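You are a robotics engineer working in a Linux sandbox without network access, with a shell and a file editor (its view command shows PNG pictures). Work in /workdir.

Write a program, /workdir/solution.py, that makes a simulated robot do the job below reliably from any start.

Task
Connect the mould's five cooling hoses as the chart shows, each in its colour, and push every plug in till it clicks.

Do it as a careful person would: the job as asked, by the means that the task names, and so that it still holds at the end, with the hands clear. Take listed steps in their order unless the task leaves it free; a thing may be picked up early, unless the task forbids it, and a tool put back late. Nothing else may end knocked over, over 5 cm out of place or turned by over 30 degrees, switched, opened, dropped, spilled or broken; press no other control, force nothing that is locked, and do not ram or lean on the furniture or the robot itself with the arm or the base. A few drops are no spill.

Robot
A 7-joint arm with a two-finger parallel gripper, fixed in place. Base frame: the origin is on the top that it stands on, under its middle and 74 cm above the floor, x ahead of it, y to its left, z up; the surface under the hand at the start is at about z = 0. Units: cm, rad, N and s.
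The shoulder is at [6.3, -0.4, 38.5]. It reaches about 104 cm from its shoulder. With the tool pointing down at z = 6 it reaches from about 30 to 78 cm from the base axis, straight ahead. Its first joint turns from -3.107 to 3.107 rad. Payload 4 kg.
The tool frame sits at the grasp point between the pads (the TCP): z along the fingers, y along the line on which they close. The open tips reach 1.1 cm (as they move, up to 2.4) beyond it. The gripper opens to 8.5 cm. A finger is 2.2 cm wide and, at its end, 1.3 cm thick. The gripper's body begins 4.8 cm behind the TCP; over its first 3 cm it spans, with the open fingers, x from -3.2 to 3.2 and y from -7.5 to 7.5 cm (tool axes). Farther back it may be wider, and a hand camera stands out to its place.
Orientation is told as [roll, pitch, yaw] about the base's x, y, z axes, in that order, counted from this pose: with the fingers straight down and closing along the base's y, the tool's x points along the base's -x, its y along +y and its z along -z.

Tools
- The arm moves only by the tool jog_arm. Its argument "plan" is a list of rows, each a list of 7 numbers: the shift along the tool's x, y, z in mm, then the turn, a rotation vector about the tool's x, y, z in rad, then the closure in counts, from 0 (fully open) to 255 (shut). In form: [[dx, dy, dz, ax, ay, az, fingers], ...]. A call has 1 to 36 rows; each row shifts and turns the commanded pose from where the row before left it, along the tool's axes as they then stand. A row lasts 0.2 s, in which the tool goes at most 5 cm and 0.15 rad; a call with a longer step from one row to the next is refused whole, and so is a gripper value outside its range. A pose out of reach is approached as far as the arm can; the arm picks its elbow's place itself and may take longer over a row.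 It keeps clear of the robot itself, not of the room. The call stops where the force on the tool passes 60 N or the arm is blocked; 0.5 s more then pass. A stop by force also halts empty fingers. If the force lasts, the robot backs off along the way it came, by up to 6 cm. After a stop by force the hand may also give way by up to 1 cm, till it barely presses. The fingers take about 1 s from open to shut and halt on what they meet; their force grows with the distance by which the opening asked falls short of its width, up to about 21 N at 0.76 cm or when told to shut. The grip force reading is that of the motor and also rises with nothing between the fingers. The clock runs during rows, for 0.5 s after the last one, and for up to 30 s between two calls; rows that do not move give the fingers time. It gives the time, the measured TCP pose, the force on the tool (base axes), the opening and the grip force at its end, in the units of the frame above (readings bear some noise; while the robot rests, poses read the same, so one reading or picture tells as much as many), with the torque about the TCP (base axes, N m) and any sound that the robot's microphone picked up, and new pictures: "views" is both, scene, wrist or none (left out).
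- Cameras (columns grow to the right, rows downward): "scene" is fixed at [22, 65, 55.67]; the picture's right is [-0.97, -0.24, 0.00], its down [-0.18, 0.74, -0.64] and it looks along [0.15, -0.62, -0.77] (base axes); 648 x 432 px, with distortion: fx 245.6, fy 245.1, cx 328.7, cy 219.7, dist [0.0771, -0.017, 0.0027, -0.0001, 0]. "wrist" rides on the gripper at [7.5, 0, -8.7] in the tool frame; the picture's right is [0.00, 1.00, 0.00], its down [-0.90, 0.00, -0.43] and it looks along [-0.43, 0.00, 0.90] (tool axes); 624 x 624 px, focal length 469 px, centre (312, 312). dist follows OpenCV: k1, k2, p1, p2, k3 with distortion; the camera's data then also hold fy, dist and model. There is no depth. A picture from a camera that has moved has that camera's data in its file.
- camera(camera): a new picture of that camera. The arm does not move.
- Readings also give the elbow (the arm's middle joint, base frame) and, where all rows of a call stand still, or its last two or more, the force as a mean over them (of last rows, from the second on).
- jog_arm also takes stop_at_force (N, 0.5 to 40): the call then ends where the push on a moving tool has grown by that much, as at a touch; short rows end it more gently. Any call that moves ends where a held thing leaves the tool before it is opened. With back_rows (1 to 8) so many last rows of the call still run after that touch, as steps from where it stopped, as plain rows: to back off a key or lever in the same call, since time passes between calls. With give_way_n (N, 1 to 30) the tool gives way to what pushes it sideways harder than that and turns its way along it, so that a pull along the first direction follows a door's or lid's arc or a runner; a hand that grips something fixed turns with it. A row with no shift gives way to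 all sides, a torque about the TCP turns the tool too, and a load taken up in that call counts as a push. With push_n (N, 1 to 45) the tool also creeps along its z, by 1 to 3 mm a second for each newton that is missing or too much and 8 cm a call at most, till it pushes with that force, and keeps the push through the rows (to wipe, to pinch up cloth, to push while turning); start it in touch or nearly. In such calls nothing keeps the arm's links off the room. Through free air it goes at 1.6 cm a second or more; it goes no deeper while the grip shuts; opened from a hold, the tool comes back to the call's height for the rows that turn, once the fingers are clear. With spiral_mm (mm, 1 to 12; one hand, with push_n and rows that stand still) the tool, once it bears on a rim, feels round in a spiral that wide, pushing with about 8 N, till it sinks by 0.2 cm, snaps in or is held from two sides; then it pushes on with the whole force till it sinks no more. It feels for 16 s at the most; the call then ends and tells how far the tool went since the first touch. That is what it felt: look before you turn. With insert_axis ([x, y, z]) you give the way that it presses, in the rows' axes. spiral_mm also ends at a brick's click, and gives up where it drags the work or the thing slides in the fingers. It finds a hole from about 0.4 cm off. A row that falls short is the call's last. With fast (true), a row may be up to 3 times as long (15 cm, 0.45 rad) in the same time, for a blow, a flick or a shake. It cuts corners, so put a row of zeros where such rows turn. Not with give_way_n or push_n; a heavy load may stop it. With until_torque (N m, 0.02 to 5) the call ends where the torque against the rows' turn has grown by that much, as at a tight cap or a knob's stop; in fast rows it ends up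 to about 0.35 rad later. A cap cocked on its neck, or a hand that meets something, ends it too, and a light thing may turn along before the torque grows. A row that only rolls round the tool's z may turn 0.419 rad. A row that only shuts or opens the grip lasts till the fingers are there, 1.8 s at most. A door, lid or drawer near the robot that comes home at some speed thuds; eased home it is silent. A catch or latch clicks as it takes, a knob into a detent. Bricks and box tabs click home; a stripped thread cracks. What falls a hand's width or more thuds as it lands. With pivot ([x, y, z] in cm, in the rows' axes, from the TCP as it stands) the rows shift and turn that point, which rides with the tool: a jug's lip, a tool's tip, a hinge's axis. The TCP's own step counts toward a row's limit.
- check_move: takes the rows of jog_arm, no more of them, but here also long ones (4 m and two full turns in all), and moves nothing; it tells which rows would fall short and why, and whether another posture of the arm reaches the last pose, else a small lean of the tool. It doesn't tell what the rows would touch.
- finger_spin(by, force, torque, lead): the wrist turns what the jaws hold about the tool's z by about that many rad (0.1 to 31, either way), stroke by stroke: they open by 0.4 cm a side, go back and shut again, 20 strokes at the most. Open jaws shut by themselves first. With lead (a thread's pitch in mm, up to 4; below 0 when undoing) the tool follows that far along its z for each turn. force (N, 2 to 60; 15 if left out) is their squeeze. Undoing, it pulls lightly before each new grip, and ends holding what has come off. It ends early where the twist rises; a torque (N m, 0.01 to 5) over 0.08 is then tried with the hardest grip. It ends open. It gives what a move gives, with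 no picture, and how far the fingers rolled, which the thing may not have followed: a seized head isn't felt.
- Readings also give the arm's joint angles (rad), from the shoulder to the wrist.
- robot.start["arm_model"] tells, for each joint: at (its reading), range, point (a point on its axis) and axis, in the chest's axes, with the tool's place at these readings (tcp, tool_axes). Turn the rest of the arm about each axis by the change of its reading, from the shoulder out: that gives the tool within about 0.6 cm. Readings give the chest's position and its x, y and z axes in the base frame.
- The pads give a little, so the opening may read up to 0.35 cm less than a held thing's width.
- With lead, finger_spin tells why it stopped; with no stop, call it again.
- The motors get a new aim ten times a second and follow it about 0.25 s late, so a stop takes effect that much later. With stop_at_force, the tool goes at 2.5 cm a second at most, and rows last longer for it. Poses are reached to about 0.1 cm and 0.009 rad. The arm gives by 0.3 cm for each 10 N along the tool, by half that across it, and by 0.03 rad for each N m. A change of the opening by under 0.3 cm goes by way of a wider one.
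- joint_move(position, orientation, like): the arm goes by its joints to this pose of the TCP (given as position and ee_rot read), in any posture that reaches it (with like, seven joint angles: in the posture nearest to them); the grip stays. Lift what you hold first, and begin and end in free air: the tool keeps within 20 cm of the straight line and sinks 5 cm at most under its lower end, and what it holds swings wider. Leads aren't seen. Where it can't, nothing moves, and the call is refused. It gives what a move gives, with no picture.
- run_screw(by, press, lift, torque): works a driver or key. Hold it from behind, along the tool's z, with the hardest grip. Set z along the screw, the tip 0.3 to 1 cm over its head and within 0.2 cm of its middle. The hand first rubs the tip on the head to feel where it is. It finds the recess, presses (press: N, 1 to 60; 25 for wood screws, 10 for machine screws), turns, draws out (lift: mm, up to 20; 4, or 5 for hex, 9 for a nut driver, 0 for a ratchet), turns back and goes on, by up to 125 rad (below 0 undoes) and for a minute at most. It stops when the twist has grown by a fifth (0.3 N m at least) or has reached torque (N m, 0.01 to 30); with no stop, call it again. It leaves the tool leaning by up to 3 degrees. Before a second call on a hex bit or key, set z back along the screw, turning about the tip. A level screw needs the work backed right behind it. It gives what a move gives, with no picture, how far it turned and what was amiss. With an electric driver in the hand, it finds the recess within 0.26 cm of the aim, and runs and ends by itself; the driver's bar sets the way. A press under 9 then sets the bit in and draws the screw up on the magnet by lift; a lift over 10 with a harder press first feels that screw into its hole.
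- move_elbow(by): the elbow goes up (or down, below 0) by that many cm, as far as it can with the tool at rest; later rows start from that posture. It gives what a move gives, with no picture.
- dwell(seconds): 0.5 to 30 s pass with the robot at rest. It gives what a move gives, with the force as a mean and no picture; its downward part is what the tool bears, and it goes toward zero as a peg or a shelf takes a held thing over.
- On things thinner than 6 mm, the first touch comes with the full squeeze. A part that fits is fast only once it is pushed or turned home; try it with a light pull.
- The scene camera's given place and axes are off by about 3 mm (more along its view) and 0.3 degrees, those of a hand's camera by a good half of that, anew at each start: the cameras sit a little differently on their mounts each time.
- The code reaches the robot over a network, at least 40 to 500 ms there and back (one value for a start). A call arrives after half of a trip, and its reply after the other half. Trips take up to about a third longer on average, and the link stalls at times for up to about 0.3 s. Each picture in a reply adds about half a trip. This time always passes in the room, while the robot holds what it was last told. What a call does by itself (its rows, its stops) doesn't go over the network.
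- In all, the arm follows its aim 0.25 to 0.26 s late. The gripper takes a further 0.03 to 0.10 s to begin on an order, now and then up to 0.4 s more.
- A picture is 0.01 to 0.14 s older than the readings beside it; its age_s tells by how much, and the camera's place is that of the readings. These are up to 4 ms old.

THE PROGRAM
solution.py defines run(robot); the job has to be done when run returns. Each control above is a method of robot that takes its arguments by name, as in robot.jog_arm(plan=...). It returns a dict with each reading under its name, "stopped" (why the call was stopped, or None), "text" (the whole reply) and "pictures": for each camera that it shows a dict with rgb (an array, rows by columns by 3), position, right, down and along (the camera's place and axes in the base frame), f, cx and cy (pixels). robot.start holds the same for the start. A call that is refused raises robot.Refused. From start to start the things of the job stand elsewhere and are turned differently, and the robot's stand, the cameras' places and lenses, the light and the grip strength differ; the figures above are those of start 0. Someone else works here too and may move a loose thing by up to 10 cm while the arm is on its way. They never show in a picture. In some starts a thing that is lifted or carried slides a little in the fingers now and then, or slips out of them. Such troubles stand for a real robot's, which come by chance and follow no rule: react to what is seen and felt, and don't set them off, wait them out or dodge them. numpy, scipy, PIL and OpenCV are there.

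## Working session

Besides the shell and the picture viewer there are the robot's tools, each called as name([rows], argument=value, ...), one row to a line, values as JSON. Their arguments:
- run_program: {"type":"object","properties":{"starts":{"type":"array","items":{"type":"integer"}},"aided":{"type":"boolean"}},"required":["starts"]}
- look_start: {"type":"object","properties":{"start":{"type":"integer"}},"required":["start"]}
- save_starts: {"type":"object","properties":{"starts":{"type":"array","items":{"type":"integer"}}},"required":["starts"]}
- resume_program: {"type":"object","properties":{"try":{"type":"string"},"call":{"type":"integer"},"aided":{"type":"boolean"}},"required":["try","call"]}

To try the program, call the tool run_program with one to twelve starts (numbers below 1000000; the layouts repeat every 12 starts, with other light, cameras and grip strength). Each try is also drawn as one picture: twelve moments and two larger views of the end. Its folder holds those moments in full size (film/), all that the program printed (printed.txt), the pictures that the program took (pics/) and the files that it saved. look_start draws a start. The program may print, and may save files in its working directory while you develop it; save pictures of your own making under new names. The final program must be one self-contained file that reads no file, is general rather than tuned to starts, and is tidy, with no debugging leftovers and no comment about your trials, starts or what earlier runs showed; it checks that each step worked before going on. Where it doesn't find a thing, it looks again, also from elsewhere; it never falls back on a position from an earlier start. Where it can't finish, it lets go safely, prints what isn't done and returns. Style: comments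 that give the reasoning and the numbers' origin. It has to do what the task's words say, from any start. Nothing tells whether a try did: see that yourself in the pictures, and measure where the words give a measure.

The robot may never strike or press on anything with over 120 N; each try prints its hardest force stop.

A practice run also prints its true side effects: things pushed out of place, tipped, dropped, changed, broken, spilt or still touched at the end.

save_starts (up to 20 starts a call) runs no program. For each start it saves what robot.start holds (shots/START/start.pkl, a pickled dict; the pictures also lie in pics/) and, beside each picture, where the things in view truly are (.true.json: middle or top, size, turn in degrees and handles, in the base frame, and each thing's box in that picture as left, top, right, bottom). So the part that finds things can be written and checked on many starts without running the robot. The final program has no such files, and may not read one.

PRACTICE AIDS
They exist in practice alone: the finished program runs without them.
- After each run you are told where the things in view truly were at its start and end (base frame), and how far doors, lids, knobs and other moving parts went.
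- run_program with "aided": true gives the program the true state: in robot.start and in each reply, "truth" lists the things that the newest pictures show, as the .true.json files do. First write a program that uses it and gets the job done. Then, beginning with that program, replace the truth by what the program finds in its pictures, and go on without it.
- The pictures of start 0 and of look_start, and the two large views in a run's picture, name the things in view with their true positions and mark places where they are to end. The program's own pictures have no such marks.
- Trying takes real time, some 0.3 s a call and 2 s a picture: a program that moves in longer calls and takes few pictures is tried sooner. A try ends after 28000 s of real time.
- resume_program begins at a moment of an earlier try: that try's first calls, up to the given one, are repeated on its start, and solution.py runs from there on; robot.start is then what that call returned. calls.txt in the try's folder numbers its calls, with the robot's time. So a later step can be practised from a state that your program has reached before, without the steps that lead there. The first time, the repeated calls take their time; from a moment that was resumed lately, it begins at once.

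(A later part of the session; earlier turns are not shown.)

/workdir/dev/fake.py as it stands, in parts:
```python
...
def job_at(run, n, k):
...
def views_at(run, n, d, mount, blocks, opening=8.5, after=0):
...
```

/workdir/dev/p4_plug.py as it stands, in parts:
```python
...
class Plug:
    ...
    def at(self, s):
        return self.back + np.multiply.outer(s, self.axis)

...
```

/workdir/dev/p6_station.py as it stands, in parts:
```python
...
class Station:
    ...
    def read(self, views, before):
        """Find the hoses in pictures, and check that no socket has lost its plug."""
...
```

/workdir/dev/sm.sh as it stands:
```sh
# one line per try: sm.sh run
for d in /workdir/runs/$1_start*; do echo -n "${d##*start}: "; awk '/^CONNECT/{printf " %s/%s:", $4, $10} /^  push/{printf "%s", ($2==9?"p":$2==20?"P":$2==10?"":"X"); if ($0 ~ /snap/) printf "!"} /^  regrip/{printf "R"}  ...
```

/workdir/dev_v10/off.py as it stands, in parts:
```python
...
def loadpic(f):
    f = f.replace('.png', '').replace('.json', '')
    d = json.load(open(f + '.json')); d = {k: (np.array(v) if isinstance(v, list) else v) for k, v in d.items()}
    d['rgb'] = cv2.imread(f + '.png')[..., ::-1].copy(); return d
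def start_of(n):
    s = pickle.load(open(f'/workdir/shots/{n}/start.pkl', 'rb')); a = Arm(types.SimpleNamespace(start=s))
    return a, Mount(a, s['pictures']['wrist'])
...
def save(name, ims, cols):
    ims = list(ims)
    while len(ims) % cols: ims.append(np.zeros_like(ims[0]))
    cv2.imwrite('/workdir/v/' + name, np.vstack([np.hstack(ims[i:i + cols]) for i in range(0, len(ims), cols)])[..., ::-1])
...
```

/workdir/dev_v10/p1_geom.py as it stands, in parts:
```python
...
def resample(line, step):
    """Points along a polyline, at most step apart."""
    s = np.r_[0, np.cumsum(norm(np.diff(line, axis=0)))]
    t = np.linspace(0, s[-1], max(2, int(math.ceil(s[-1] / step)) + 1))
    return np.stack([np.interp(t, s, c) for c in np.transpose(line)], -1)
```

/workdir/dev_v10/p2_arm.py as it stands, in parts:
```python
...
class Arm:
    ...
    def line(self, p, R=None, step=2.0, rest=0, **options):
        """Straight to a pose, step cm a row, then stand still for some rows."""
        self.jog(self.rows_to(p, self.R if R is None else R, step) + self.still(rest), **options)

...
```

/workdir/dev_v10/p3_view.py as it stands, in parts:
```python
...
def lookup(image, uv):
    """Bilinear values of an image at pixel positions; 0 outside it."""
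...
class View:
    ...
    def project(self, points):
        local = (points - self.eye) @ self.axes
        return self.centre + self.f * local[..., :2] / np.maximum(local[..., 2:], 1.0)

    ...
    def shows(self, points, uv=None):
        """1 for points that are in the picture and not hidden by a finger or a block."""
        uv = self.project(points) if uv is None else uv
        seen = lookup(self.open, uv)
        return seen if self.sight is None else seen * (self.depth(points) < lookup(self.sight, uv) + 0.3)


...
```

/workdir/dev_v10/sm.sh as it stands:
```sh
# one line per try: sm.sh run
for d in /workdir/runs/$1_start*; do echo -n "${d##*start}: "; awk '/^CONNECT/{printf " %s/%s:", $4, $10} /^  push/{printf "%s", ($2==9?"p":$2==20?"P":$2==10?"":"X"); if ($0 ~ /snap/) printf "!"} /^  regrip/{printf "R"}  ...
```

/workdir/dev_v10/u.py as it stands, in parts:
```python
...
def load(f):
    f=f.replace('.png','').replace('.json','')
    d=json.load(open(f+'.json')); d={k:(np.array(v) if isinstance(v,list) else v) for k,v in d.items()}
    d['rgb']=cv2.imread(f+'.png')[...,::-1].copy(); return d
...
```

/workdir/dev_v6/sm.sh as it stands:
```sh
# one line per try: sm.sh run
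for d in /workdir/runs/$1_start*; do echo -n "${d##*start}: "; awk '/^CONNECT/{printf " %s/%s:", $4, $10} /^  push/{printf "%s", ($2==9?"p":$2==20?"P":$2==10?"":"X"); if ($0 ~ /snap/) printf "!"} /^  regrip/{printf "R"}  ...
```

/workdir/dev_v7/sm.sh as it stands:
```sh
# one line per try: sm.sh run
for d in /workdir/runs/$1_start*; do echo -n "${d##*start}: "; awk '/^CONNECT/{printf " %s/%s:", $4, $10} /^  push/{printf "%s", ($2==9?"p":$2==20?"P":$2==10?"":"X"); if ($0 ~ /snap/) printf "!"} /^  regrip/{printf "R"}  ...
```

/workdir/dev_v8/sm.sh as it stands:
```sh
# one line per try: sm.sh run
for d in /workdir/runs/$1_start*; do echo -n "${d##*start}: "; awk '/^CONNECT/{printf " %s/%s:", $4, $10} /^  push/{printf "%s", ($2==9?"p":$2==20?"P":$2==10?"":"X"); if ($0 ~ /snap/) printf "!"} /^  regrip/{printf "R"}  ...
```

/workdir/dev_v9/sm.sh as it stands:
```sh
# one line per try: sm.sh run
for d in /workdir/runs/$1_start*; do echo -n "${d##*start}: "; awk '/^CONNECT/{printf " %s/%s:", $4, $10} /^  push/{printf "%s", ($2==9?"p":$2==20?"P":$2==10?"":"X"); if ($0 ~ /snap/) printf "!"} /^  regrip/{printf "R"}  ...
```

run_program(starts=[132,133,134,135,136,137,138,139,140,141,142,143])

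```text
start 132: the program ran to its end; ended at 1146 s after 538 calls; force stops 0; side effects: none; picture: runs/047_start132/film.png
truly, at the start (base frame, cm): blue hose middle [38.4, 35.4, 0.8]; hose plug middle [61.6, 36.7, 0.8], turned 137.0 degrees; hose plug middle [16.4, 28.3, 1.5], turned -86.0 degrees; red hose middle [34.2, 33.9, 0.5]; hose plug middle [61.7, 32.8, 0.8], turned 160.0 degrees; hose plug middle [6.9, 36.7, 0.8], turned 174.0 degrees; blue hose middle [31.4, 28.6, 0.5]; hose plug middle [54.9, 28.8, 0.8], turned 7.0 degrees; hose plug middle [7.9, 28.9, 0.8], turned -7.0 degrees; black hose middle [36.4, 19.0, 0.5]; hose plug middle [51.9, 18.6, 0.8], turned 5.0 degrees; hose plug middle [20.9, 20.1, 0.8], turned -5.0 degrees; red hose middle [40.8, 21.1, 0.5]; hose plug middle [68.2, 17.8, 0.8], turned 143.0 degrees; hose plug middle [13.5, 24.3, 0.8], turned 180.0 degrees
truly, at the end (base frame, cm): blue hose middle [38.4, 7.8, 21.8]; hose plug middle [50.5, 8.2, 11.6], turned -120.0 degrees; hose plug middle [27.8, 8.2, 9.1], turned 29.0 degrees; red hose middle [32.5, 8.5, 24.0]; hose plug middle [44.5, 8.2, 11.6], turned -106.0 degrees; hose plug middle [22.2, 8.2, 9.1], turned 35.0 degrees; blue hose middle [35.5, 12.6, 22.3]; hose plug middle [44.5, 13.8, 11.6], turned -106.0 degrees; hose plug middle [27.8, 13.8, 9.1], turned 102.0 degrees; black hose middle [53.0, 14.4, 20.0]; hose plug middle [50.5, 13.9, 11.6], turned 82.0 degrees; hose plug middle [55.5, 13.8, 11.6], turned 15.0 degrees; red hose middle [38.5, 12.0, 22.2]; hose plug middle [55.5, 8.2, 11.6], turned -92.0 degrees; hose plug middle [22.2, 13.8, 9.1], turned -30.0 degrees

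start 133: the program ran to its end; ended at 1550 s after 595 calls; force stops 0; side effects: none; picture: runs/047_start133/film.png
truly, at the start (base frame, cm): blue hose middle [23.8, 63.5, 0.5]; hose plug middle [42.3, 77.8, 0.8], turned -151.0 degrees; hose plug middle [5.2, 49.3, 0.8], turned -151.0 degrees; red hose middle [15.7, 47.2, 1.0]; hose plug middle [25.4, 72.5, 1.0], turned -101.0 degrees; hose plug middle [0.8, 24.4, 0.8], turned 46.0 degrees; blue hose middle [19.8, 58.1, 0.8]; hose plug middle [32.3, 78.0, 0.8], turned 38.0 degrees; hose plug middle [6.1, 39.2, 0.8], turned 47.0 degrees; black hose middle [26.1, 48.1, 0.5]; hose plug middle [36.1, 60.0, 0.8], turned 113.0 degrees; hose plug middle [15.9, 36.4, 0.8], turned 47.0 degrees; red hose middle [21.1, 48.5, 0.7]; hose plug middle [41.6, 66.7, 0.8], turned 47.0 degrees; hose plug middle [-0.9, 32.0, 0.8], turned 39.0 degrees; hose chart middle [63.1, 45.4, 13.3], turned -122.0 degrees
truly, at the end (base frame, cm): blue hose middle [26.3, 38.5, 22.4]; hose plug middle [32.3, 44.8, 11.6], turned 9.0 degrees; hose plug middle [20.5, 33.0, 9.1], turned 151.0 degrees; red hose middle [30.2, 38.2, 22.4]; hose plug middle [44.0, 48.6, 11.6], turned -121.0 degrees; hose plug middle [16.5, 29.0, 9.1], turned -89.0 degrees; blue hose middle [32.2, 37.5, 21.7]; hose plug middle [40.5, 45.1, 11.6], turned 49.0 degrees; hose plug middle [24.5, 29.0, 9.1], turned 150.0 degrees; black hose middle [18.2, 50.9, 0.5]; hose plug middle [28.7, 62.2, 0.8], turned -45.0 degrees; hose plug middle [7.6, 39.6, 0.8], turned 139.0 degrees; red hose middle [28.5, 32.4, 24.0]; hose plug middle [36.3, 40.8, 11.6], turned 71.0 degrees; hose plug middle [20.5, 25.0, 9.1], turned 151.0 degrees; hose chart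 middle [63.1, 45.4, 13.3], turned -122.0 degrees
Looking again: the next hose isn't to be seen.
Looking again: the next hose isn't to be seen.
Giving up: the next hose isn't to be seen.
Not done: the black hose from 4 to 1.

start 134: the program ran to its end; ended at 1137 s after 521 calls; force stops 0; side effects: none; picture: runs/047_start134/film.png
truly, at the start (base frame, cm): blue hose middle [52.5, 45.8, 0.5]; hose plug middle [76.0, 46.8, 0.8], turned 178.0 degrees; hose plug middle [29.0, 45.2, 0.8], turned -167.0 degrees; red hose middle [56.5, 37.5, 0.5]; hose plug middle [83.6, 32.7, 0.8], turned 67.0 degrees; hose plug middle [29.3, 40.2, 0.8], turned 21.0 degrees; blue hose middle [45.4, 34.9, 0.7]; hose plug middle [68.5, 38.9, 0.8], turned -175.0 degrees; hose plug middle [22.3, 31.1, 0.8], turned -14.0 degrees; black hose middle [47.2, 29.4, 0.5]; hose plug middle [62.7, 29.3, 0.8], turned 0.0 degrees; hose plug middle [31.7, 29.4, 0.8], turned 1.0 degrees; red hose middle [55.9, 32.5, 0.7]; hose plug middle [83.3, 30.8, 0.8], turned 80.0 degrees; hose plug middle [28.7, 36.1, 0.8], turned 169.0 degrees
truly, at the end (base frame, cm): blue hose middle [45.6, 24.1, 22.4]; hose plug middle [54.5, 23.8, 11.6], turned 29.0 degrees; hose plug middle [37.8, 23.8, 9.1], turned 105.0 degrees; red hose middle [48.4, 21.0, 22.2]; hose plug middle [65.5, 18.2, 11.6], turned -76.0 degrees; hose plug middle [32.2, 23.9, 9.1], turned -30.0 degrees; blue hose middle [48.5, 18.4, 21.8]; hose plug middle [60.5, 18.2, 11.6], turned -91.0 degrees; hose plug middle [37.8, 18.2, 9.1], turned 19.0 degrees; black hose middle [63.0, 24.3, 20.0]; hose plug middle [60.5, 23.9, 11.6], turned 60.0 degrees; hose plug middle [65.5, 23.8, 11.6], turned 29.0 degrees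; red hose middle [43.3, 18.9, 24.0]; hose plug middle [32.2, 18.2, 9.1], turned 30.0 degrees; hose plug middle [54.5, 18.2, 11.6], turned 120.0 degrees

start 135: the program ran to its end; ended at 1432 s after 656 calls; force stops 0; side effects: none; picture: runs/047_start135/film.png
truly, at the start (base frame, cm): blue hose middle [28.1, 44.4, 0.5]; hose plug middle [44.6, 61.1, 0.8], turned -139.0 degrees; hose plug middle [11.3, 27.9, 0.8], turned -124.0 degrees; red hose middle [39.0, 48.6, 0.5]; hose plug middle [59.1, 67.5, 0.8], turned -151.0 degrees; hose plug middle [18.6, 30.2, 0.8], turned -135.0 degrees; blue hose middle [38.0, 29.4, 0.5]; hose plug middle [55.4, 45.2, 0.8], turned 58.0 degrees; hose plug middle [20.3, 13.9, 0.8], turned -87.0 degrees; black hose middle [46.3, 38.2, 1.0]; hose plug middle [54.8, 51.1, 0.8], turned 50.0 degrees; hose plug middle [36.4, 26.3, 0.9], turned -132.0 degrees; red hose middle [45.4, 43.7, 0.5]; hose plug middle [63.8, 64.1, 0.8], turned 123.0 degrees; hose plug middle [26.4, 23.8, 0.8], turned 61.0 degrees
truly, at the end (base frame, cm): blue hose middle [49.9, 25.3, 21.8]; hose plug middle [58.2, 34.4, 11.6], turned -61.0 degrees; hose plug middle [42.1, 18.4, 9.1], turned 100.0 degrees; red hose middle [45.8, 21.6, 24.0]; hose plug middle [38.2, 14.4, 9.1], turned -105.0 degrees; hose plug middle [53.9, 30.2, 11.6], turned 165.0 degrees; blue hose middle [44.2, 27.5, 22.3]; hose plug middle [50.0, 34.1, 11.6], turned 9.0 degrees; hose plug middle [38.2, 22.3, 9.1], turned 135.0 degrees; black hose middle [56.1, 40.6, 20.2]; hose plug middle [57.8, 41.9, 11.6], turned 20.0 degrees; hose plug middle [54.2, 38.5, 11.8], turned 163.0 degrees; red hose middle [47.9, 27.5, 22.2]; hose plug middle [61.7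, 38.0, 11.6], turned -46.0 degrees; hose plug middle [34.2, 18.4, 9.1], turned 81.0 degrees
Looking again: something is in the fingers' way.
Looking again: something is in the fingers' way.

start 136: the program ran to its end; ended at 1217 s after 550 calls; force stops 0; side effects: none; picture: runs/047_start136/film.png
truly, at the start (base frame, cm): blue hose middle [19.0, 61.3, 0.5]; hose plug middle [35.5, 78.1, 0.8], turned -139.0 degrees; hose plug middle [2.3, 44.8, 0.8], turned -124.0 degrees; red hose middle [16.8, 53.9, 0.5]; hose plug middle [36.1, 73.5, 0.8], turned -146.0 degrees; hose plug middle [-2.8, 34.6, 0.8], turned -133.0 degrees; blue hose middle [29.4, 55.4, 0.8]; hose plug middle [48.2, 69.3, 0.8], turned 42.0 degrees; hose plug middle [9.8, 42.5, 0.8], turned 39.0 degrees; black hose middle [30.0, 52.9, 0.5]; hose plug middle [38.7, 65.7, 0.8], turned 61.0 degrees; hose plug middle [20.1, 40.9, 0.8], turned 46.0 degrees; red hose middle [26.9, 54.0, 0.5]; hose plug middle [45.1, 74.6, 0.8], turned 55.0 degrees; hose plug middle [8.5, 33.7, 0.8], turned 34.0 degrees; hose chart middle [62.1, 40.9, 13.3], turned -149.0 degrees
truly, at the end (base frame, cm): blue hose middle [29.9, 42.0, 22.4]; hose plug middle [35.8, 48.3, 11.6], turned 44.0 degrees; hose plug middle [24.1, 36.5, 9.1], turned 135.0 degrees; red hose middle [32.4, 35.8, 24.0]; hose plug middle [39.8, 44.3, 11.6], turned 14.0 degrees; hose plug middle [24.1, 28.6, 9.1], turned 165.0 degrees; blue hose middle [36.5, 39.8, 21.7]; hose plug middle [44.1, 48.6, 11.6], turned 32.0 degrees; hose plug middle [28.0, 32.5, 9.1], turned 136.0 degrees; black hose middle [41.9, 53.8, 20.1]; hose plug middle [43.6, 56.1, 11.6], turned -1.0 degrees; hose plug middle [40.1,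 52.6, 11.6], turned 79.0 degrees; red hose middle [33.6, 41.8, 22.3]; hose plug middle [47.6, 52.1, 11.6], turned -32.0 degrees; hose plug middle [20.1, 32.5, 9.1], turned 65.0 degrees

start 137: the program ran to its end; ended at 1551 s after 544 calls; force stops 0; side effects: none; picture: runs/047_start137/film.png
truly, at the start (base frame, cm): blue hose middle [26.7, 48.5, 0.5]; hose plug middle [43.1, 65.3, 0.8], turned -139.0 degrees; hose plug middle [10.0, 32.0, 0.8], turned -124.0 degrees; red hose middle [35.0, 39.4, 1.0]; hose plug middle [49.5, 62.7, 0.8], turned 52.0 degrees; hose plug middle [18.7, 17.4, 0.8], turned 48.0 degrees; blue hose middle [40.5, 42.3, 0.7]; hose plug middle [59.3, 56.1, 0.8], turned 87.0 degrees; hose plug middle [19.3, 32.6, 0.8], turned 18.0 degrees; black hose middle [41.0, 39.2, 1.0]; hose plug middle [51.2, 51.0, 0.8], turned 142.0 degrees; hose plug middle [30.8, 27.6, 0.8], turned -44.0 degrees; red hose middle [37.4, 41.2, 0.5]; hose plug middle [56.3, 61.0, 0.8], turned 87.0 degrees; hose plug middle [16.1, 23.9, 0.8], turned 28.0 degrees; hose chart middle [77.6, 39.8, 13.3], turned -117.0 degrees
truly, at the end (base frame, cm): blue hose middle [42.8, 25.7, 21.8]; hose plug middle [51.1, 34.4, 11.6], turned -63.0 degrees; hose plug middle [35.1, 18.4, 9.1], turned 101.0 degrees; red hose middle [38.8, 21.9, 24.0]; hose plug middle [46.9, 30.2, 11.6], turned 78.0 degrees; hose plug middle [31.1, 14.4, 9.1], turned 135.0 degrees; blue hose middle [36.2, 28.2, 22.3]; hose plug middle [31.1, 22.4, 9.1], turned 102.0 degrees; hose plug middle [42.9, 34.2, 11.6], turned 135.0 degrees; black hose middle [48.6, 40.4, 20.2]; hose plug middle [47.1, 38.4, 11.6], turned -121.0 degrees; hose plug middle [50.7,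 41.9, 11.6], turned -59.0 degrees; red hose middle [40.8, 27.5, 22.4]; hose plug middle [54.7, 38.0, 11.6], turned -119.0 degrees; hose plug middle [27.1, 18.4, 9.1], turned 135.0 degrees

start 138: the program ran to its end; ended at 1565 s after 687 calls; force stops 0; side effects: none; picture: runs/047_start138/film.png
truly, at the start (base frame, cm): blue hose middle [13.8, 48.6, 0.5]; hose plug middle [29.7, 65.9, 0.8], turned -137.0 degrees; hose plug middle [-2.4, 31.5, 0.8], turned -121.0 degrees; red hose middle [12.8, 43.4, 0.5]; hose plug middle [31.9, 63.2, 0.8], turned -150.0 degrees; hose plug middle [-6.7, 24.0, 0.8], turned -132.0 degrees; blue hose middle [17.0, 42.4, 0.5]; hose plug middle [33.5, 59.2, 0.8], turned 62.0 degrees; hose plug middle [0.2, 25.9, 0.8], turned -117.0 degrees; black hose middle [22.4, 41.2, 1.0]; hose plug middle [34.7, 50.4, 0.8], turned 37.0 degrees; hose plug middle [8.4, 34.7, 1.4], turned 137.0 degrees; red hose middle [24.8, 44.4, 0.5]; hose plug middle [42.5, 65.4, 0.8], turned -163.0 degrees; hose plug middle [7.0, 23.4, 0.8], turned -116.0 degrees; hose chart middle [70.4, 46.5, 13.3], turned -115.0 degrees
truly, at the end (base frame, cm): blue hose middle [32.3, 29.8, 21.8]; hose plug middle [40.5, 38.0, 11.6], turned 6.0 degrees; hose plug middle [24.5, 21.9, 9.1], turned 150.0 degrees; red hose middle [27.5, 26.2, 24.0]; hose plug middle [36.3, 33.7, 11.6], turned -75.0 degrees; hose plug middle [20.5, 18.0, 9.1], turned -45.0 degrees; blue hose middle [26.1, 31.0, 22.4]; hose plug middle [32.3, 37.7, 11.6], turned -60.0 degrees; hose plug middle [20.5, 25.9, 9.1], turned 117.0 degrees; black hose middle [38.0, 43.7, 20.1]; hose plug middle [36.5, 42.0, 11.6], turned -132.0 degrees; hose plug middle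 [40.1, 45.5, 11.6], turned -59.0 degrees; red hose middle [29.7, 31.3, 22.3]; hose plug middle [44.1, 41.5, 11.6], turned -120.0 degrees; hose plug middle [16.5, 21.9, 9.1], turned 45.0 degrees
Looking again: the plug isn't locked in socket A.

start 139: the program ran to its end; ended at 1635 s after 700 calls; force stops 0; side effects: none; picture: runs/047_start139/film.png
truly, at the start (base frame, cm): blue hose middle [23.3, 64.5, 0.5]; hose plug middle [40.4, 80.6, 0.8], turned -142.0 degrees; hose plug middle [5.9, 48.7, 0.8], turned -122.0 degrees; red hose middle [18.7, 47.5, 0.9]; hose plug middle [41.6, 61.4, 1.1], turned 170.0 degrees; hose plug middle [0.0, 27.7, 0.8], turned -42.0 degrees; blue hose middle [20.5, 51.3, 0.8]; hose plug middle [37.6, 67.2, 0.8], turned 64.0 degrees; hose plug middle [1.5, 37.7, 0.8], turned 61.0 degrees; black hose middle [26.5, 47.5, 0.5]; hose plug middle [37.0, 58.8, 0.8], turned -89.0 degrees; hose plug middle [15.7, 36.3, 0.8], turned 46.0 degrees; red hose middle [23.8, 47.9, 0.5]; hose plug middle [41.3, 69.2, 0.8], turned 93.0 degrees; hose plug middle [6.0, 26.9, 0.8], turned 11.0 degrees
truly, at the end (base frame, cm): blue hose middle [36.2, 40.1, 21.8]; hose plug middle [44.0, 48.6, 11.6], turned 21.0 degrees; hose plug middle [28.0, 32.5, 9.1], turned 166.0 degrees; red hose middle [32.0, 36.2, 24.1]; hose plug middle [39.8, 44.3, 11.6], turned 15.0 degrees; hose plug middle [24.0, 28.6, 9.1], turned -150.0 degrees; blue hose middle [30.1, 41.5, 22.4]; hose plug middle [35.8, 48.3, 11.6], turned -67.0 degrees; hose plug middle [24.0, 36.5, 9.1], turned -165.0 degrees; black hose middle [41.7, 54.6, 20.0]; hose plug middle [40.1, 52.5, 11.6], turned 74.0 degrees; hose plug middle [43.7, 56.0,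 11.6], turned 58.0 degrees; red hose middle [34.1, 41.8, 22.3]; hose plug middle [47.5, 52.1, 11.6], turned 29.0 degrees; hose plug middle [20.1, 32.5, 9.1], turned 144.0 degrees

start 140: the program ran to its end; ended at 1275 s after 531 calls; force stops 0; side effects: none; picture: runs/047_start140/film.png
truly, at the start (base frame, cm): blue hose middle [53.8, -23.5, 0.5]; hose plug middle [69.5, -40.8, 0.8], turned 123.0 degrees; hose plug middle [39.9, -4.7, 0.8], turned 125.0 degrees; red hose middle [42.0, -13.3, 0.7]; hose plug middle [64.9, -27.7, 0.8], turned 157.0 degrees; hose plug middle [23.5, 6.6, 0.8], turned -157.0 degrees; blue hose middle [36.6, -13.9, 0.5]; hose plug middle [54.4, -29.4, 0.8], turned 134.0 degrees; hose plug middle [19.1, 1.8, 0.8], turned 151.0 degrees; black hose middle [36.9, -22.7, 0.9]; hose plug middle [46.1, -35.2, 0.8], turned -59.0 degrees; hose plug middle [26.9, -10.9, 0.9], turned 133.0 degrees; red hose middle [36.7, -21.1, 0.5]; hose plug middle [57.4, -38.8, 0.8], turned 119.0 degrees; hose plug middle [14.6, -4.9, 0.8], turned 173.0 degrees
truly, at the end (base frame, cm): blue hose middle [29.4, -31.9, 21.7]; hose plug middle [38.0, -40.5, 11.6], turned -165.0 degrees; hose plug middle [21.9, -24.4, 9.1], turned -32.0 degrees; red hose middle [25.3, -27.7, 24.0]; hose plug middle [33.8, -36.3, 11.6], turned -165.0 degrees; hose plug middle [18.0, -20.5, 9.1], turned -29.0 degrees; blue hose middle [30.5, -26.8, 22.3]; hose plug middle [37.7, -32.3, 11.6], turned -150.0 degrees; hose plug middle [25.9, -20.5, 9.1], turned 49.0 degrees; black hose middle [44.0, -38.5, 20.1]; hose plug middle [42.0, -36.5, 11.6], turned -135.0 degrees; hose plug middle [45.5, -40.1, 11.6], turned 91.0 degrees; red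 hose middle [32.3, -29.3, 22.1]; hose plug middle [41.5, -44.0, 11.6], turned -136.0 degrees; hose plug middle [22.0, -16.5, 9.1], turned -74.0 degrees

start 141: the program ran to its end; ended at 1231 s after 576 calls; force stops 0; side effects: none; picture: runs/047_start141/film.png
truly, at the start (base frame, cm): blue hose middle [61.3, -32.3, 0.5]; hose plug middle [79.1, -47.7, 0.8], turned 134.0 degrees; hose plug middle [43.8, -16.6, 0.8], turned 151.0 degrees; red hose middle [46.8, -21.4, 0.5]; hose plug middle [65.6, -41.4, 0.8], turned 118.0 degrees; hose plug middle [28.4, -1.0, 0.8], turned 136.0 degrees; blue hose middle [41.9, -30.3, 0.5]; hose plug middle [61.5, -43.2, 0.8], turned 142.0 degrees; hose plug middle [22.4, -17.1, 0.8], turned 159.0 degrees; black hose middle [48.2, -43.7, 0.5]; hose plug middle [39.1, -31.1, 0.8], turned -59.0 degrees; red hose middle [48.6, -30.6, 0.5]; hose plug middle [69.6, -48.4, 0.8], turned 125.0 degrees; hose plug middle [28.0, -12.4, 0.8], turned 142.0 degrees
truly, at the end (base frame, cm): blue hose middle [35.9, -36.4, 22.3]; hose plug middle [29.4, -31.1, 9.1], turned -89.0 degrees; hose plug middle [41.2, -42.9, 11.6], turned 76.0 degrees; red hose middle [34.7, -40.7, 22.3]; hose plug middle [45.1, -54.6, 11.6], turned -136.0 degrees; hose plug middle [25.5, -27.2, 9.1], turned -15.0 degrees; blue hose middle [33.2, -43.0, 21.8]; hose plug middle [41.6, -51.1, 11.6], turned -18.0 degrees; hose plug middle [25.5, -35.0, 9.1], turned 60.0 degrees; black hose middle [53.3, -52.4, 9.3]; hose plug middle [57.9, -55.9, 0.8], turned -129.0 degrees; hose plug middle [49.0, -50.7, 11.6], turned 89.0 degrees; red hose middle [29.1, -38.8, 24.0]; hose plug middle [37.3, -46.9, 11.6], turned -15.0 degrees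; hose plug middle [21.5, -31.1, 9.1], turned 46.0 degrees; hose chart middle [31.5, -72.8, 13.3], turned 138.0 degrees
Looking again: the hose is caught.
Looking again: no plug can be reached.
Looking again: no plug can be reached.
Giving up: no plug can be reached.
Not done: the black hose from 4 to 1.

start 142: the program ran to its end; ended at 1092 s after 502 calls; force stops 0; side effects: none; picture: runs/047_start142/film.png
truly, at the start (base frame, cm): blue hose middle [61.9, 25.0, 0.5]; hose plug middle [85.4, 25.2, 0.8], turned 176.0 degrees; hose plug middle [38.4, 25.2, 0.8], turned -169.0 degrees; red hose middle [43.7, 22.2, 0.5]; hose plug middle [71.2, 21.9, 0.8], turned 166.0 degrees; hose plug middle [16.2, 23.1, 0.8], turned -179.0 degrees; blue hose middle [47.0, 18.0, 0.5]; hose plug middle [70.5, 18.2, 0.8], turned 176.0 degrees; hose plug middle [23.5, 18.2, 0.8], turned -170.0 degrees; black hose middle [59.5, 13.1, 0.5]; hose plug middle [74.9, 14.7, 0.8], turned 9.0 degrees; hose plug middle [44.0, 12.4, 0.8], turned -2.0 degrees; red hose middle [49.5, 11.2, 0.5]; hose plug middle [76.9, 12.8, 0.8], turned 166.0 degrees; hose plug middle [22.0, 11.1, 0.8], turned 176.0 degrees
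truly, at the end (base frame, cm): blue hose middle [45.7, 3.4, 22.4]; hose plug middle [54.5, 3.8, 11.6], turned -37.0 degrees; hose plug middle [37.8, 3.8, 9.1], turned 106.0 degrees; red hose middle [42.5, -1.8, 24.0]; hose plug middle [54.5, -1.8, 11.6], turned -104.0 degrees; hose plug middle [32.2, -1.8, 9.1], turned 31.0 degrees; blue hose middle [48.5, -2.4, 21.8]; hose plug middle [37.8, -1.8, 9.1], turned 64.0 degrees; black hose middle [62.8, 3.5, 20.0]; hose plug middle [65.5, 3.8, 11.6], turned -45.0 degrees; hose plug middle [60.5, 3.8, 11.6], turned -3.0 degrees; red hose middle [48.7, 0.4, 22.3]; hose plug middle [65.5, -1.8, 11.6], turned -30.0 degrees; hose plug middle [32.2, 3.8, 9.1], turned 106.0 degrees

start 143: the program ran to its end; ended at 1235 s after 560 calls; force stops 0; side effects: none; picture: runs/047_start143/film.png
truly, at the start (base frame, cm): blue hose middle [56.6, -10.0, 0.5]; hose plug middle [33.0, -10.0, 0.8], turned -4.0 degrees; hose plug middle [80.1, -10.4, 0.8], turned 10.0 degrees; red hose middle [52.4, 3.2, 0.5]; hose plug middle [24.9, 3.4, 0.8], turned -25.0 degrees; hose plug middle [79.8, 3.8, 0.8], turned -3.0 degrees; blue hose middle [46.1, 7.3, 5.9]; hose plug middle [60.5, -7.6, 0.9], turned 57.0 degrees; black hose middle [53.4, 6.4, 0.5]; hose plug middle [37.9, 7.1, 0.8], turned 179.0 degrees; hose plug middle [68.9, 5.5, 0.8], turned 176.0 degrees; red hose middle [45.3, -1.2, 0.5]; hose plug middle [18.6, -6.8, 0.8], turned 2.0 degrees; hose plug middle [72.6, 0.2, 0.8], turned 4.0 degrees
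truly, at the end (base frame, cm): blue hose middle [56.1, 17.5, 21.7]; hose plug middle [44.5, 16.8, 11.6], turned 166.0 degrees; hose plug middle [67.2, 16.8, 9.1], turned -76.0 degrees; red hose middle [62.5, 16.9, 24.1]; hose plug middle [50.5, 16.7, 11.6], turned 74.0 degrees; hose plug middle [72.8, 16.7, 9.1], turned -96.0 degrees; blue hose middle [59.3, 10.4, 22.4]; hose plug middle [50.5, 11.2, 11.6], turned -108.0 degrees; hose plug middle [67.2, 11.1, 9.1], turned 38.0 degrees; black hose middle [41.7, 11.3, 20.2]; hose plug middle [39.5, 11.2, 11.6], turned 140.0 degrees; hose plug middle [44.5, 11.2, 11.6], turned -76.0 degrees; red hose middle [56.3, 14.0, 22.3]; hose plug middle [39.5, 16.7, 11.6], turned 149.0 degrees; hose plug middle [72.8, 11.1, 9.1], turned -90.0 degrees
```

```bash
cd /workdir; sh dev/sm.sh 047; grep -v "^  push\|^  poke\|^  at grip\|^  open\|^  leave\|^  scene\|^  prove\|^  held\|^  close\|^  pull\|^  side" runs/047_start133/log.txt | tail -62 | cut -c1-150
```

```text
132:  3/45:pP!X B/45:pP!X 5/45:pP!X D/45:pP!X 2/12:pP!X C/35:pP!X 6/45:pP!X A/45:pP!X shift-black 1/45:pP!X 4/45:pP!X
133:  D/45:pP!X 5/25:pP!X shift-red(H) B/45:pP!X 3/45:pP!X C/25:pP!X 2/45:pP!X A/45:pP!X 6/35:pP!X shift-black(H)(T)(T)
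134:  5/45:pP!X shift-red D/45:pP!X 3/55:pP!X B/25:pP!X 2/35:pP!X C/35:pP!X A/45:pP!X 6/35:pP!X shift-black 1/55:pP!X 4/45:pP!X
135:  3/45:pppP!X B/45:pP!X 5/45:pP!X D/45:(T) D/45:(T) shift-red D/45:pP!X 2/45:pP!X C/35:pP!X shift-black(H) 1/45:pP!X 4/45:pPX!X A/35:pP!X shift-blue 6/35:pP!X
136:  B/45:pP!X shift-blue 3/45:pP!X D/45:pP!X 5/45:pP!X 2/35:pP!X C/35:pP!X A/45:pP!X 6/45:pP!X 1/12:ppP!X shift-black 4/45:pP!X
137:  3/45:ppP!X B/45:pP!X D/12:pP!X 5/45:pP!X shift-red(H) 2/45:pP!X C/25:pP!X shift-black(H) 1/45:pP!X 4/45:pP!X 6/35:pP!X A/45:pP!X
138:  5/45:pP!X shift-red D/45:pP!X B/45:pP!X 3/35:pP!X shift-red(H) 2/45:pP!X shift-red C/45:pP!X 1/45:pP!X 4/45:pP!X 6/45:pP!X A/35:pP!<pop>(T) shift-blue A/45:pP!X
139: <S> B/45:pP!X shift-blue 3/45:pP!X shift-blue(H) D/45:pP!X shift-red shift-red 5/45:pP!X C/45:pP!X 2/25:pP!X A/45:pP!X 6/45:pP!X shift-black 1/45:pppP!X 4/45:pP!X
140:  5/45:pP!X D/45:pP!X 3/45:pP!X B/35:pP!X shift-black(H) 2/45:pP!X C/25:pP!X 6/45:pP!X A/45:pP!X 1/45:pP!X 4/45:pP!X
141:  B/25:pP!X 3/35:pP!X D/45:pP!X 5/45:pP!X 2/45:pP!X C/35:pP!X 6/45:pP!X A/45:pP!X shift-black(T) 1/0:ppppPX!X(T)(T)
142:  3/45:pP!X B/45:pP!X 5/45:pP!X D/45:pP!X C/35:pP!X shift-red 2/55:pP!X A/45:pP!X 6/35:pP!X 1/45:pP!X 4/55:pP!X
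143:  shift-blue(H) B/45:pP!X 3/45:ppppP!X 5/25:pP!X D/45:pP!X C/45:pP!X 2/35:pP!X 6/45:pP!X A/45:pP!X shift-black 4/45:pppP!X 1/45:pP!X
    black 0.58 shown 0.47 [-23   8   1] 0.58 [ 8 11  1] 0.61 top 1
CONNECT blue 0 A price 2.5 risk 0.1 lean 45
survey 14 4 views t 1127 cpu 184
    red 0.34 5 D top 33
    red 0.36 C 2 top 27
    blue 0.31 3 B top 27
    blue 0.20 A [11 14  1] 0.79 top 18
survey 15 7 views t 1149 cpu 191
    red 0.21 5 D top 32
    red 0.19 2 C top 29
    blue 0.31 B 3 top 27
    blue 0.21 A [11 14  1] 0.81 top 18
CONNECT blue 1 6 price 1.6 risk 0.5 lean 35
survey 16 4 views t 1262 cpu 202
    red 0.48 5 D top 32
    red 0.28 2 C top 28
    blue 0.28 B 3 top 28
    blue 0.32 A 6 top 30
    black 0.59 [ 8 11  1] 0.60 [-23   7   1] 0.47 top 1
survey 17 6 views t 1283 cpu 207
    red 0.48 5 D top 32
    red 0.30 2 C top 27
    blue 0.27 B 3 top 28
    blue 0.31 A 6 top 30
    black 0.53 [-23   8   1] 0.52 [ 8 11  1] 0.60 top 1
survey 18 8 views t 1301 cpu 218
    red 0.48 5 D top 32
    red 0.29 2 C top 27
    blue 0.27 B 3 top 27
    blue 0.32 6 A top 29
    black 0.53 [-23   8   1] 0.52 [ 8 11  1] 0.63 top 1
  shift black price 0.4 1.1 up 0.0 = 0.7 turn 7 rise 5 [-15.22   8.94   2.5 ] -> [-18.85  17.     2.95] haul 5 [15.5  0.  23.5] extra 0.0 tilt 0.00
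SHIFT black
survey 19 4 views t 1424 cpu 231
    red 0.40 D 5 top 31
    red 0.32 C 2 top 28
    blue 0.25 3 B top 27
    blue 0.28 A 6 top 29
survey 20 7 views t 1446 cpu 237
    red 0.24 D 5 top 32
    red 0.20 2 C top 28
    blue 0.29 B 3 top 27
    blue 0.30 A 6 top 30
TROUBLE the next hose isn't to be seen
survey 21 4 views t 1477 cpu 244
    red 0.48 D 5 top 32
    red 0.32 C 2 top 28
    blue 0.25 3 B top 27
    blue 0.28 6 A top 29
survey 22 7 views t 1501 cpu 248
    red 0.24 D 5 top 32
    red 0.22 2 C top 28
    blue 0.30 B 3 top 27
    blue 0.26 6 A top 29
TROUBLE the next hose isn't to be seen
survey 23 7 views t 1549 cpu 255
    red 0.24 D 5 top 32
    red 0.20 C 2 top 28
    blue 0.28 3 B top 27
    blue 0.24 A 6 top 30
GIVING UP the next hose isn't to be seen
END ['2', '3', '5', '6', 'A', 'B', 'C', 'D'] cpu 255
```

View /workdir/runs/047_start133/film.png

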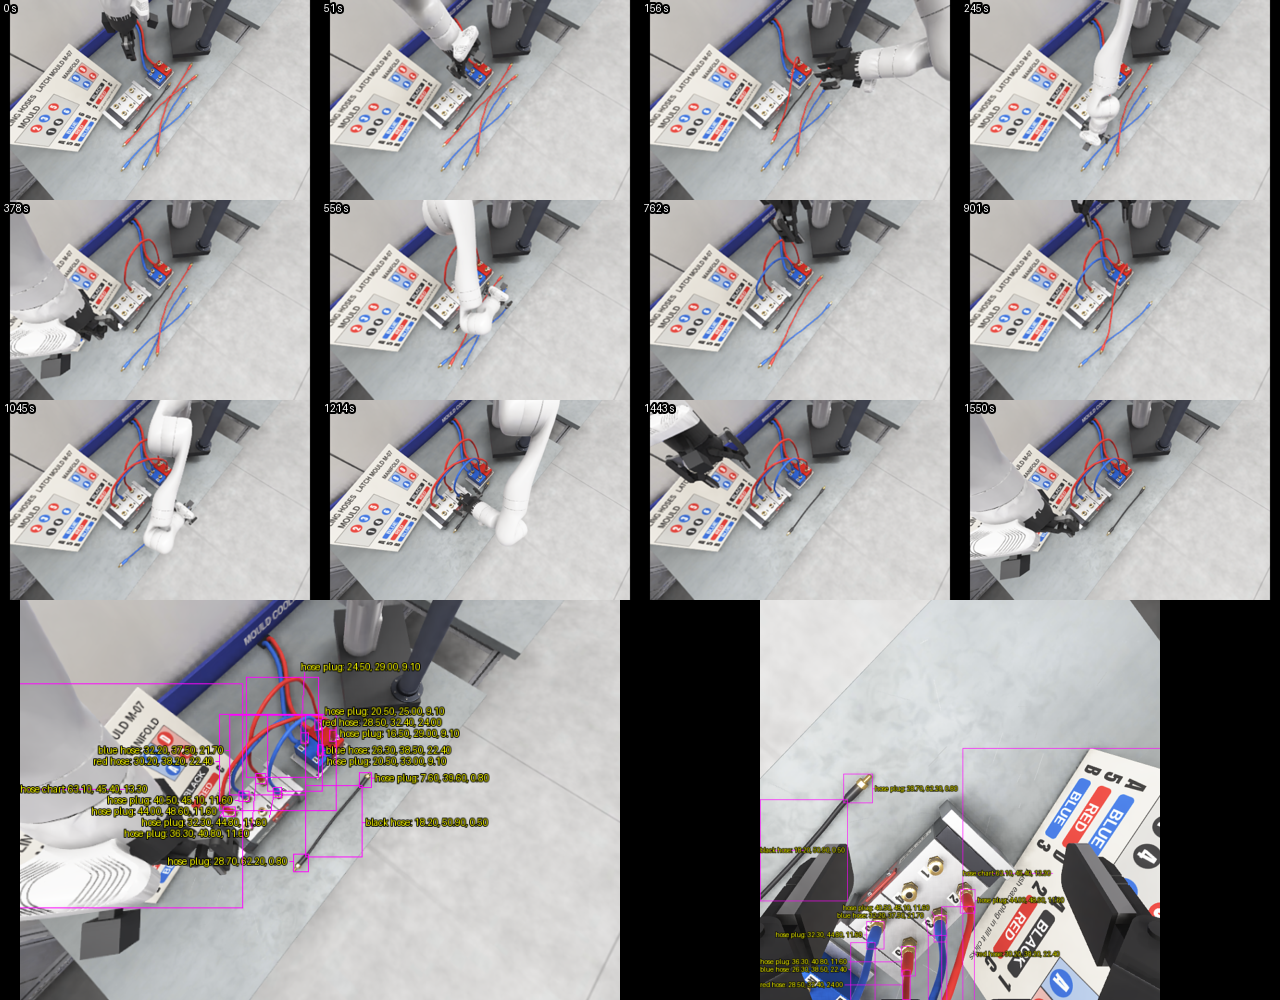

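```bash
cd /workdir; export OMP_NUM_THREADS=1; cat > /tmp/p.py <<'EOF'
exec(open('/workdir/dev/fake.py').read())
job = job_at(47, 133, 19); st = job.station; views = views_at(47, 133, job.d, st.mount, st.blocks.boxes)
ims = [cv2.resize(loadpic(v.file)['rgb'], (400, 400), interpolation=cv2.INTER_AREA) for v in views]
ims += [cv2.resize(np.uint8(np.dstack([v.maps['brass'], v.maps['black'], v.maps['black']]) * 255), (400, 400), interpolation=cv2.INTER_AREA) for v in views]
save('a.png', ims, 4)
a, b = np.array([28.7, 62.2, .8]), np.array([7.6, 39.6, .8]); P = np.array([a + (b - a) * .05, [18.2, 50.9, .5], b + (a - b) * .05])
for v in views:
    top = v.rgb.max(2); print(v.file[-16:], 'median', np.median(top[v.open > 0]), 'hose', lookup(v.rgb, v.project(P)).max(1), v.at('black', P), v.shows(P), 'fingers', np.percentile(top, 3))
EOF
python3 /tmp/p.py
```

```text
s/578_wrist.json median 0.9769424 hose [0.74 0.38 0.53] [0.   0.82 0.  ] [1. 1. 0.] fingers 0.2247781
s/583_wrist.json median 0.988808 hose [0.52 0.47 0.49] [0.26 0.5  0.43] [1. 1. 1.] fingers 0.24005
s/586_wrist.json median 0.9977184 hose [0.64 0.54 0.63] [0. 0. 0.] [1. 1. 1.] fingers 0.28983292
s/589_wrist.json median 0.9619792 hose [0.47 0.37 0.78] [0.   0.63 0.  ] [0. 1. 1.] fingers 0.25804058
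```

View /workdir/v/a.png

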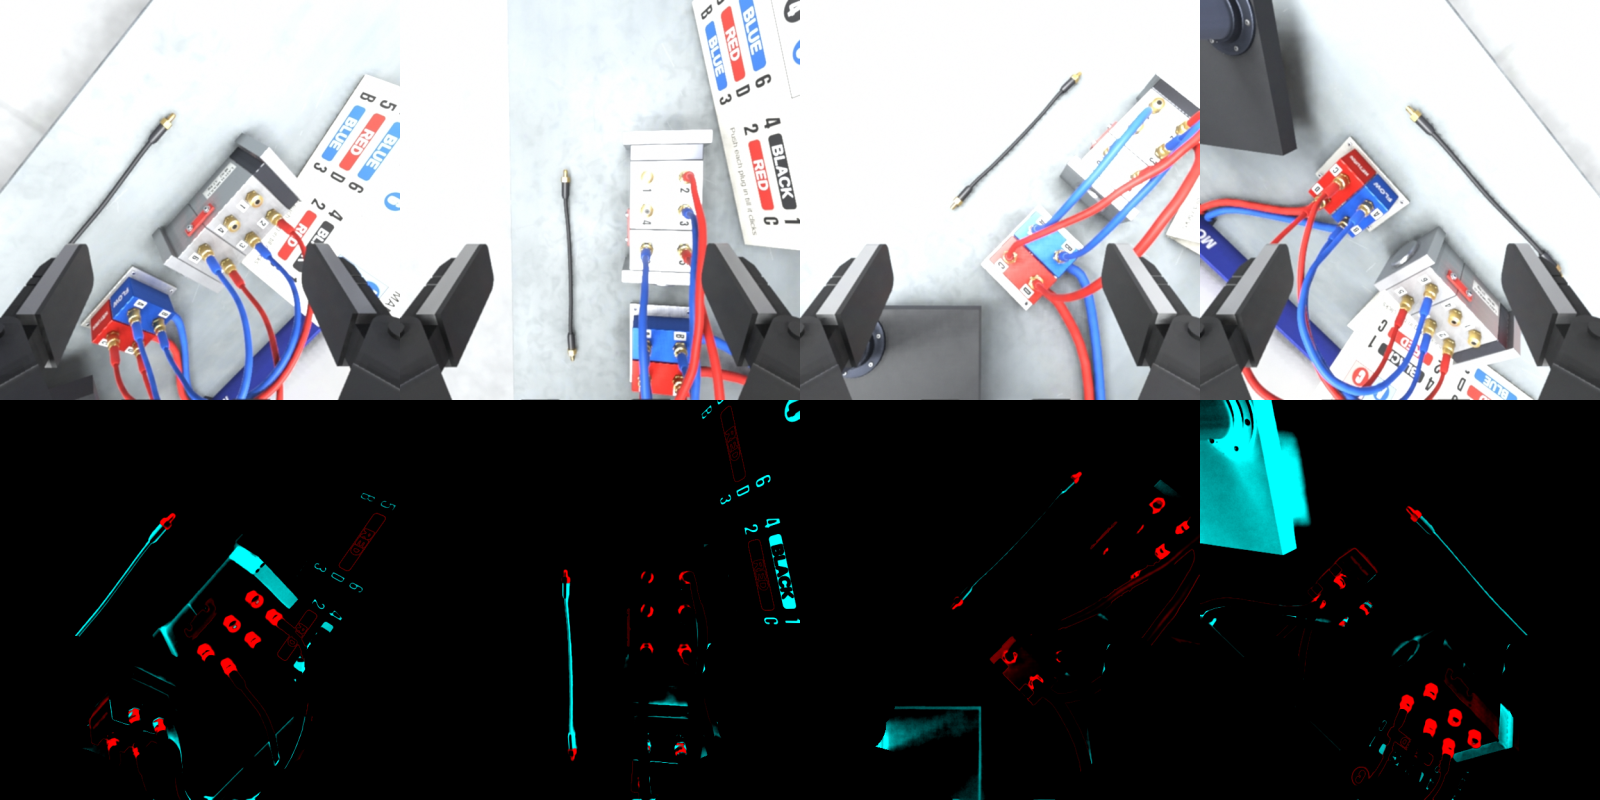

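```bash
cd /workdir; export OMP_NUM_THREADS=1; cat > /tmp/q.py <<'EOF'
exec(open('/workdir/dev/fake.py').read())
rows = []
for run in (35, 36, 41, 47):
  for d in sorted(glob.glob('/workdir/runs/%03d_start*' % run)):
    n = int(d.split('start')[1]); D = pickle.load(open(d + '/survey01.pkl', 'rb'))
    a, mount = start_of(n % 12); mount.error = D['error']
    K = [h for h in D['hoses'] if h[1][0]['colour'] == 'black']
    if not K: continue
    views = views_at(run, n, D, mount, D['blocks'])[:4]; line = resample(K[0][0], .5); r = []
    for v in views:
        rgb = cv2.GaussianBlur(loadpic(v.file)['rgb'].astype(np.float32), (0, 0), .6) / 255; top = rgb.max(2)
        weak = (top - rgb.min(2) < .22 * top) & (top > .2) & (v.open > 0); old = np.median(rgb[weak & (top < .95)], axis=0).mean()
        ok = v.shows(line) > .9
        r.append([old, *np.percentile(rgb.mean(2)[weak], [25, 50]), np.mean(top[weak] > .95), np.median(lookup(v.rgb.max(2), v.project(line[ok]))) if ok.sum() > 5 else np.nan, np.median(v.at('black', line[ok])) if ok.sum() > 5 else np.nan])
    rows.append((n, K[0][2], np.array(r)))
rows.sort(key=lambda x: x[2][:, 2].mean())
pickle.dump(rows, open('/tmp/rows.pkl', 'wb'))
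for n, price, r in rows[:6] + rows[6:-10:4] + rows[-10:]:
    print(n, 'price %.2f' % price, 'old %.2f p25 %.2f p50 %.2f clip %.2f' % tuple(r[:, :4].mean(0)), 'hose/old', (r[:, 4] + .04) / r[:, 0], 'hose/p50', (r[:, 4] + .04) / r[:, 2], 'map', r[:, 5])
EOF
time python3 /tmp/q.py
```

```text
Traceback (most recent call last):
  File "/tmp/q.py", line 5, in <module>
    n = int(d.split('start')[1]); D = pickle.load(open(d + '/survey01.pkl', 'rb'))
                                                  ~~~~^^^^^^^^^^^^^^^^^^^^^^^^^^^
FileNotFoundError: [Errno 2] No such file or directory: '/workdir/runs/035_start52/survey01.pkl'

real	0m12.808s
user	0m11.280s
sys	0m1.005s
```

save_starts(starts=[5000,5001,5002,5003,5004,5005,5006,5007,5008,5009,5010,5011,5012,5013,5014,5015,5016,5017,5018,5019])

```text
shots/5000: start.pkl, pics/000_scene.true.json, pics/000_wrist.true.json
shots/5001: start.pkl, pics/000_scene.true.json, pics/000_wrist.true.json
shots/5002: start.pkl, pics/000_scene.true.json, pics/000_wrist.true.json
shots/5003: start.pkl, pics/000_scene.true.json, pics/000_wrist.true.json
shots/5004: start.pkl, pics/000_scene.true.json, pics/000_wrist.true.json
shots/5005: start.pkl, pics/000_scene.true.json, pics/000_wrist.true.json
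shots/5006: start.pkl, pics/000_scene.true.json, pics/000_wrist.true.json
shots/5007: start.pkl, pics/000_scene.true.json, pics/000_wrist.true.json
shots/5008: start.pkl, pics/000_scene.true.json, pics/000_wrist.true.json
shots/5009: start.pkl, pics/000_scene.true.json, pics/000_wrist.true.json
shots/5010: start.pkl, pics/000_scene.true.json, pics/000_wrist.true.json
shots/5011: start.pkl, pics/000_scene.true.json, pics/000_wrist.true.json
shots/5012: start.pkl, pics/000_scene.true.json, pics/000_wrist.true.json
shots/5013: start.pkl, pics/000_scene.true.json, pics/000_wrist.true.json
shots/5014: start.pkl, pics/000_scene.true.json, pics/000_wrist.true.json
shots/5015: start.pkl, pics/000_scene.true.json, pics/000_wrist.true.json
shots/5016: start.pkl, pics/000_scene.true.json, pics/000_wrist.true.json
shots/5017: start.pkl, pics/000_scene.true.json, pics/000_wrist.true.json
shots/5018: start.pkl, pics/000_scene.true.json, pics/000_wrist.true.json
shots/5019: start.pkl, pics/000_scene.true.json, pics/000_wrist.true.json
```

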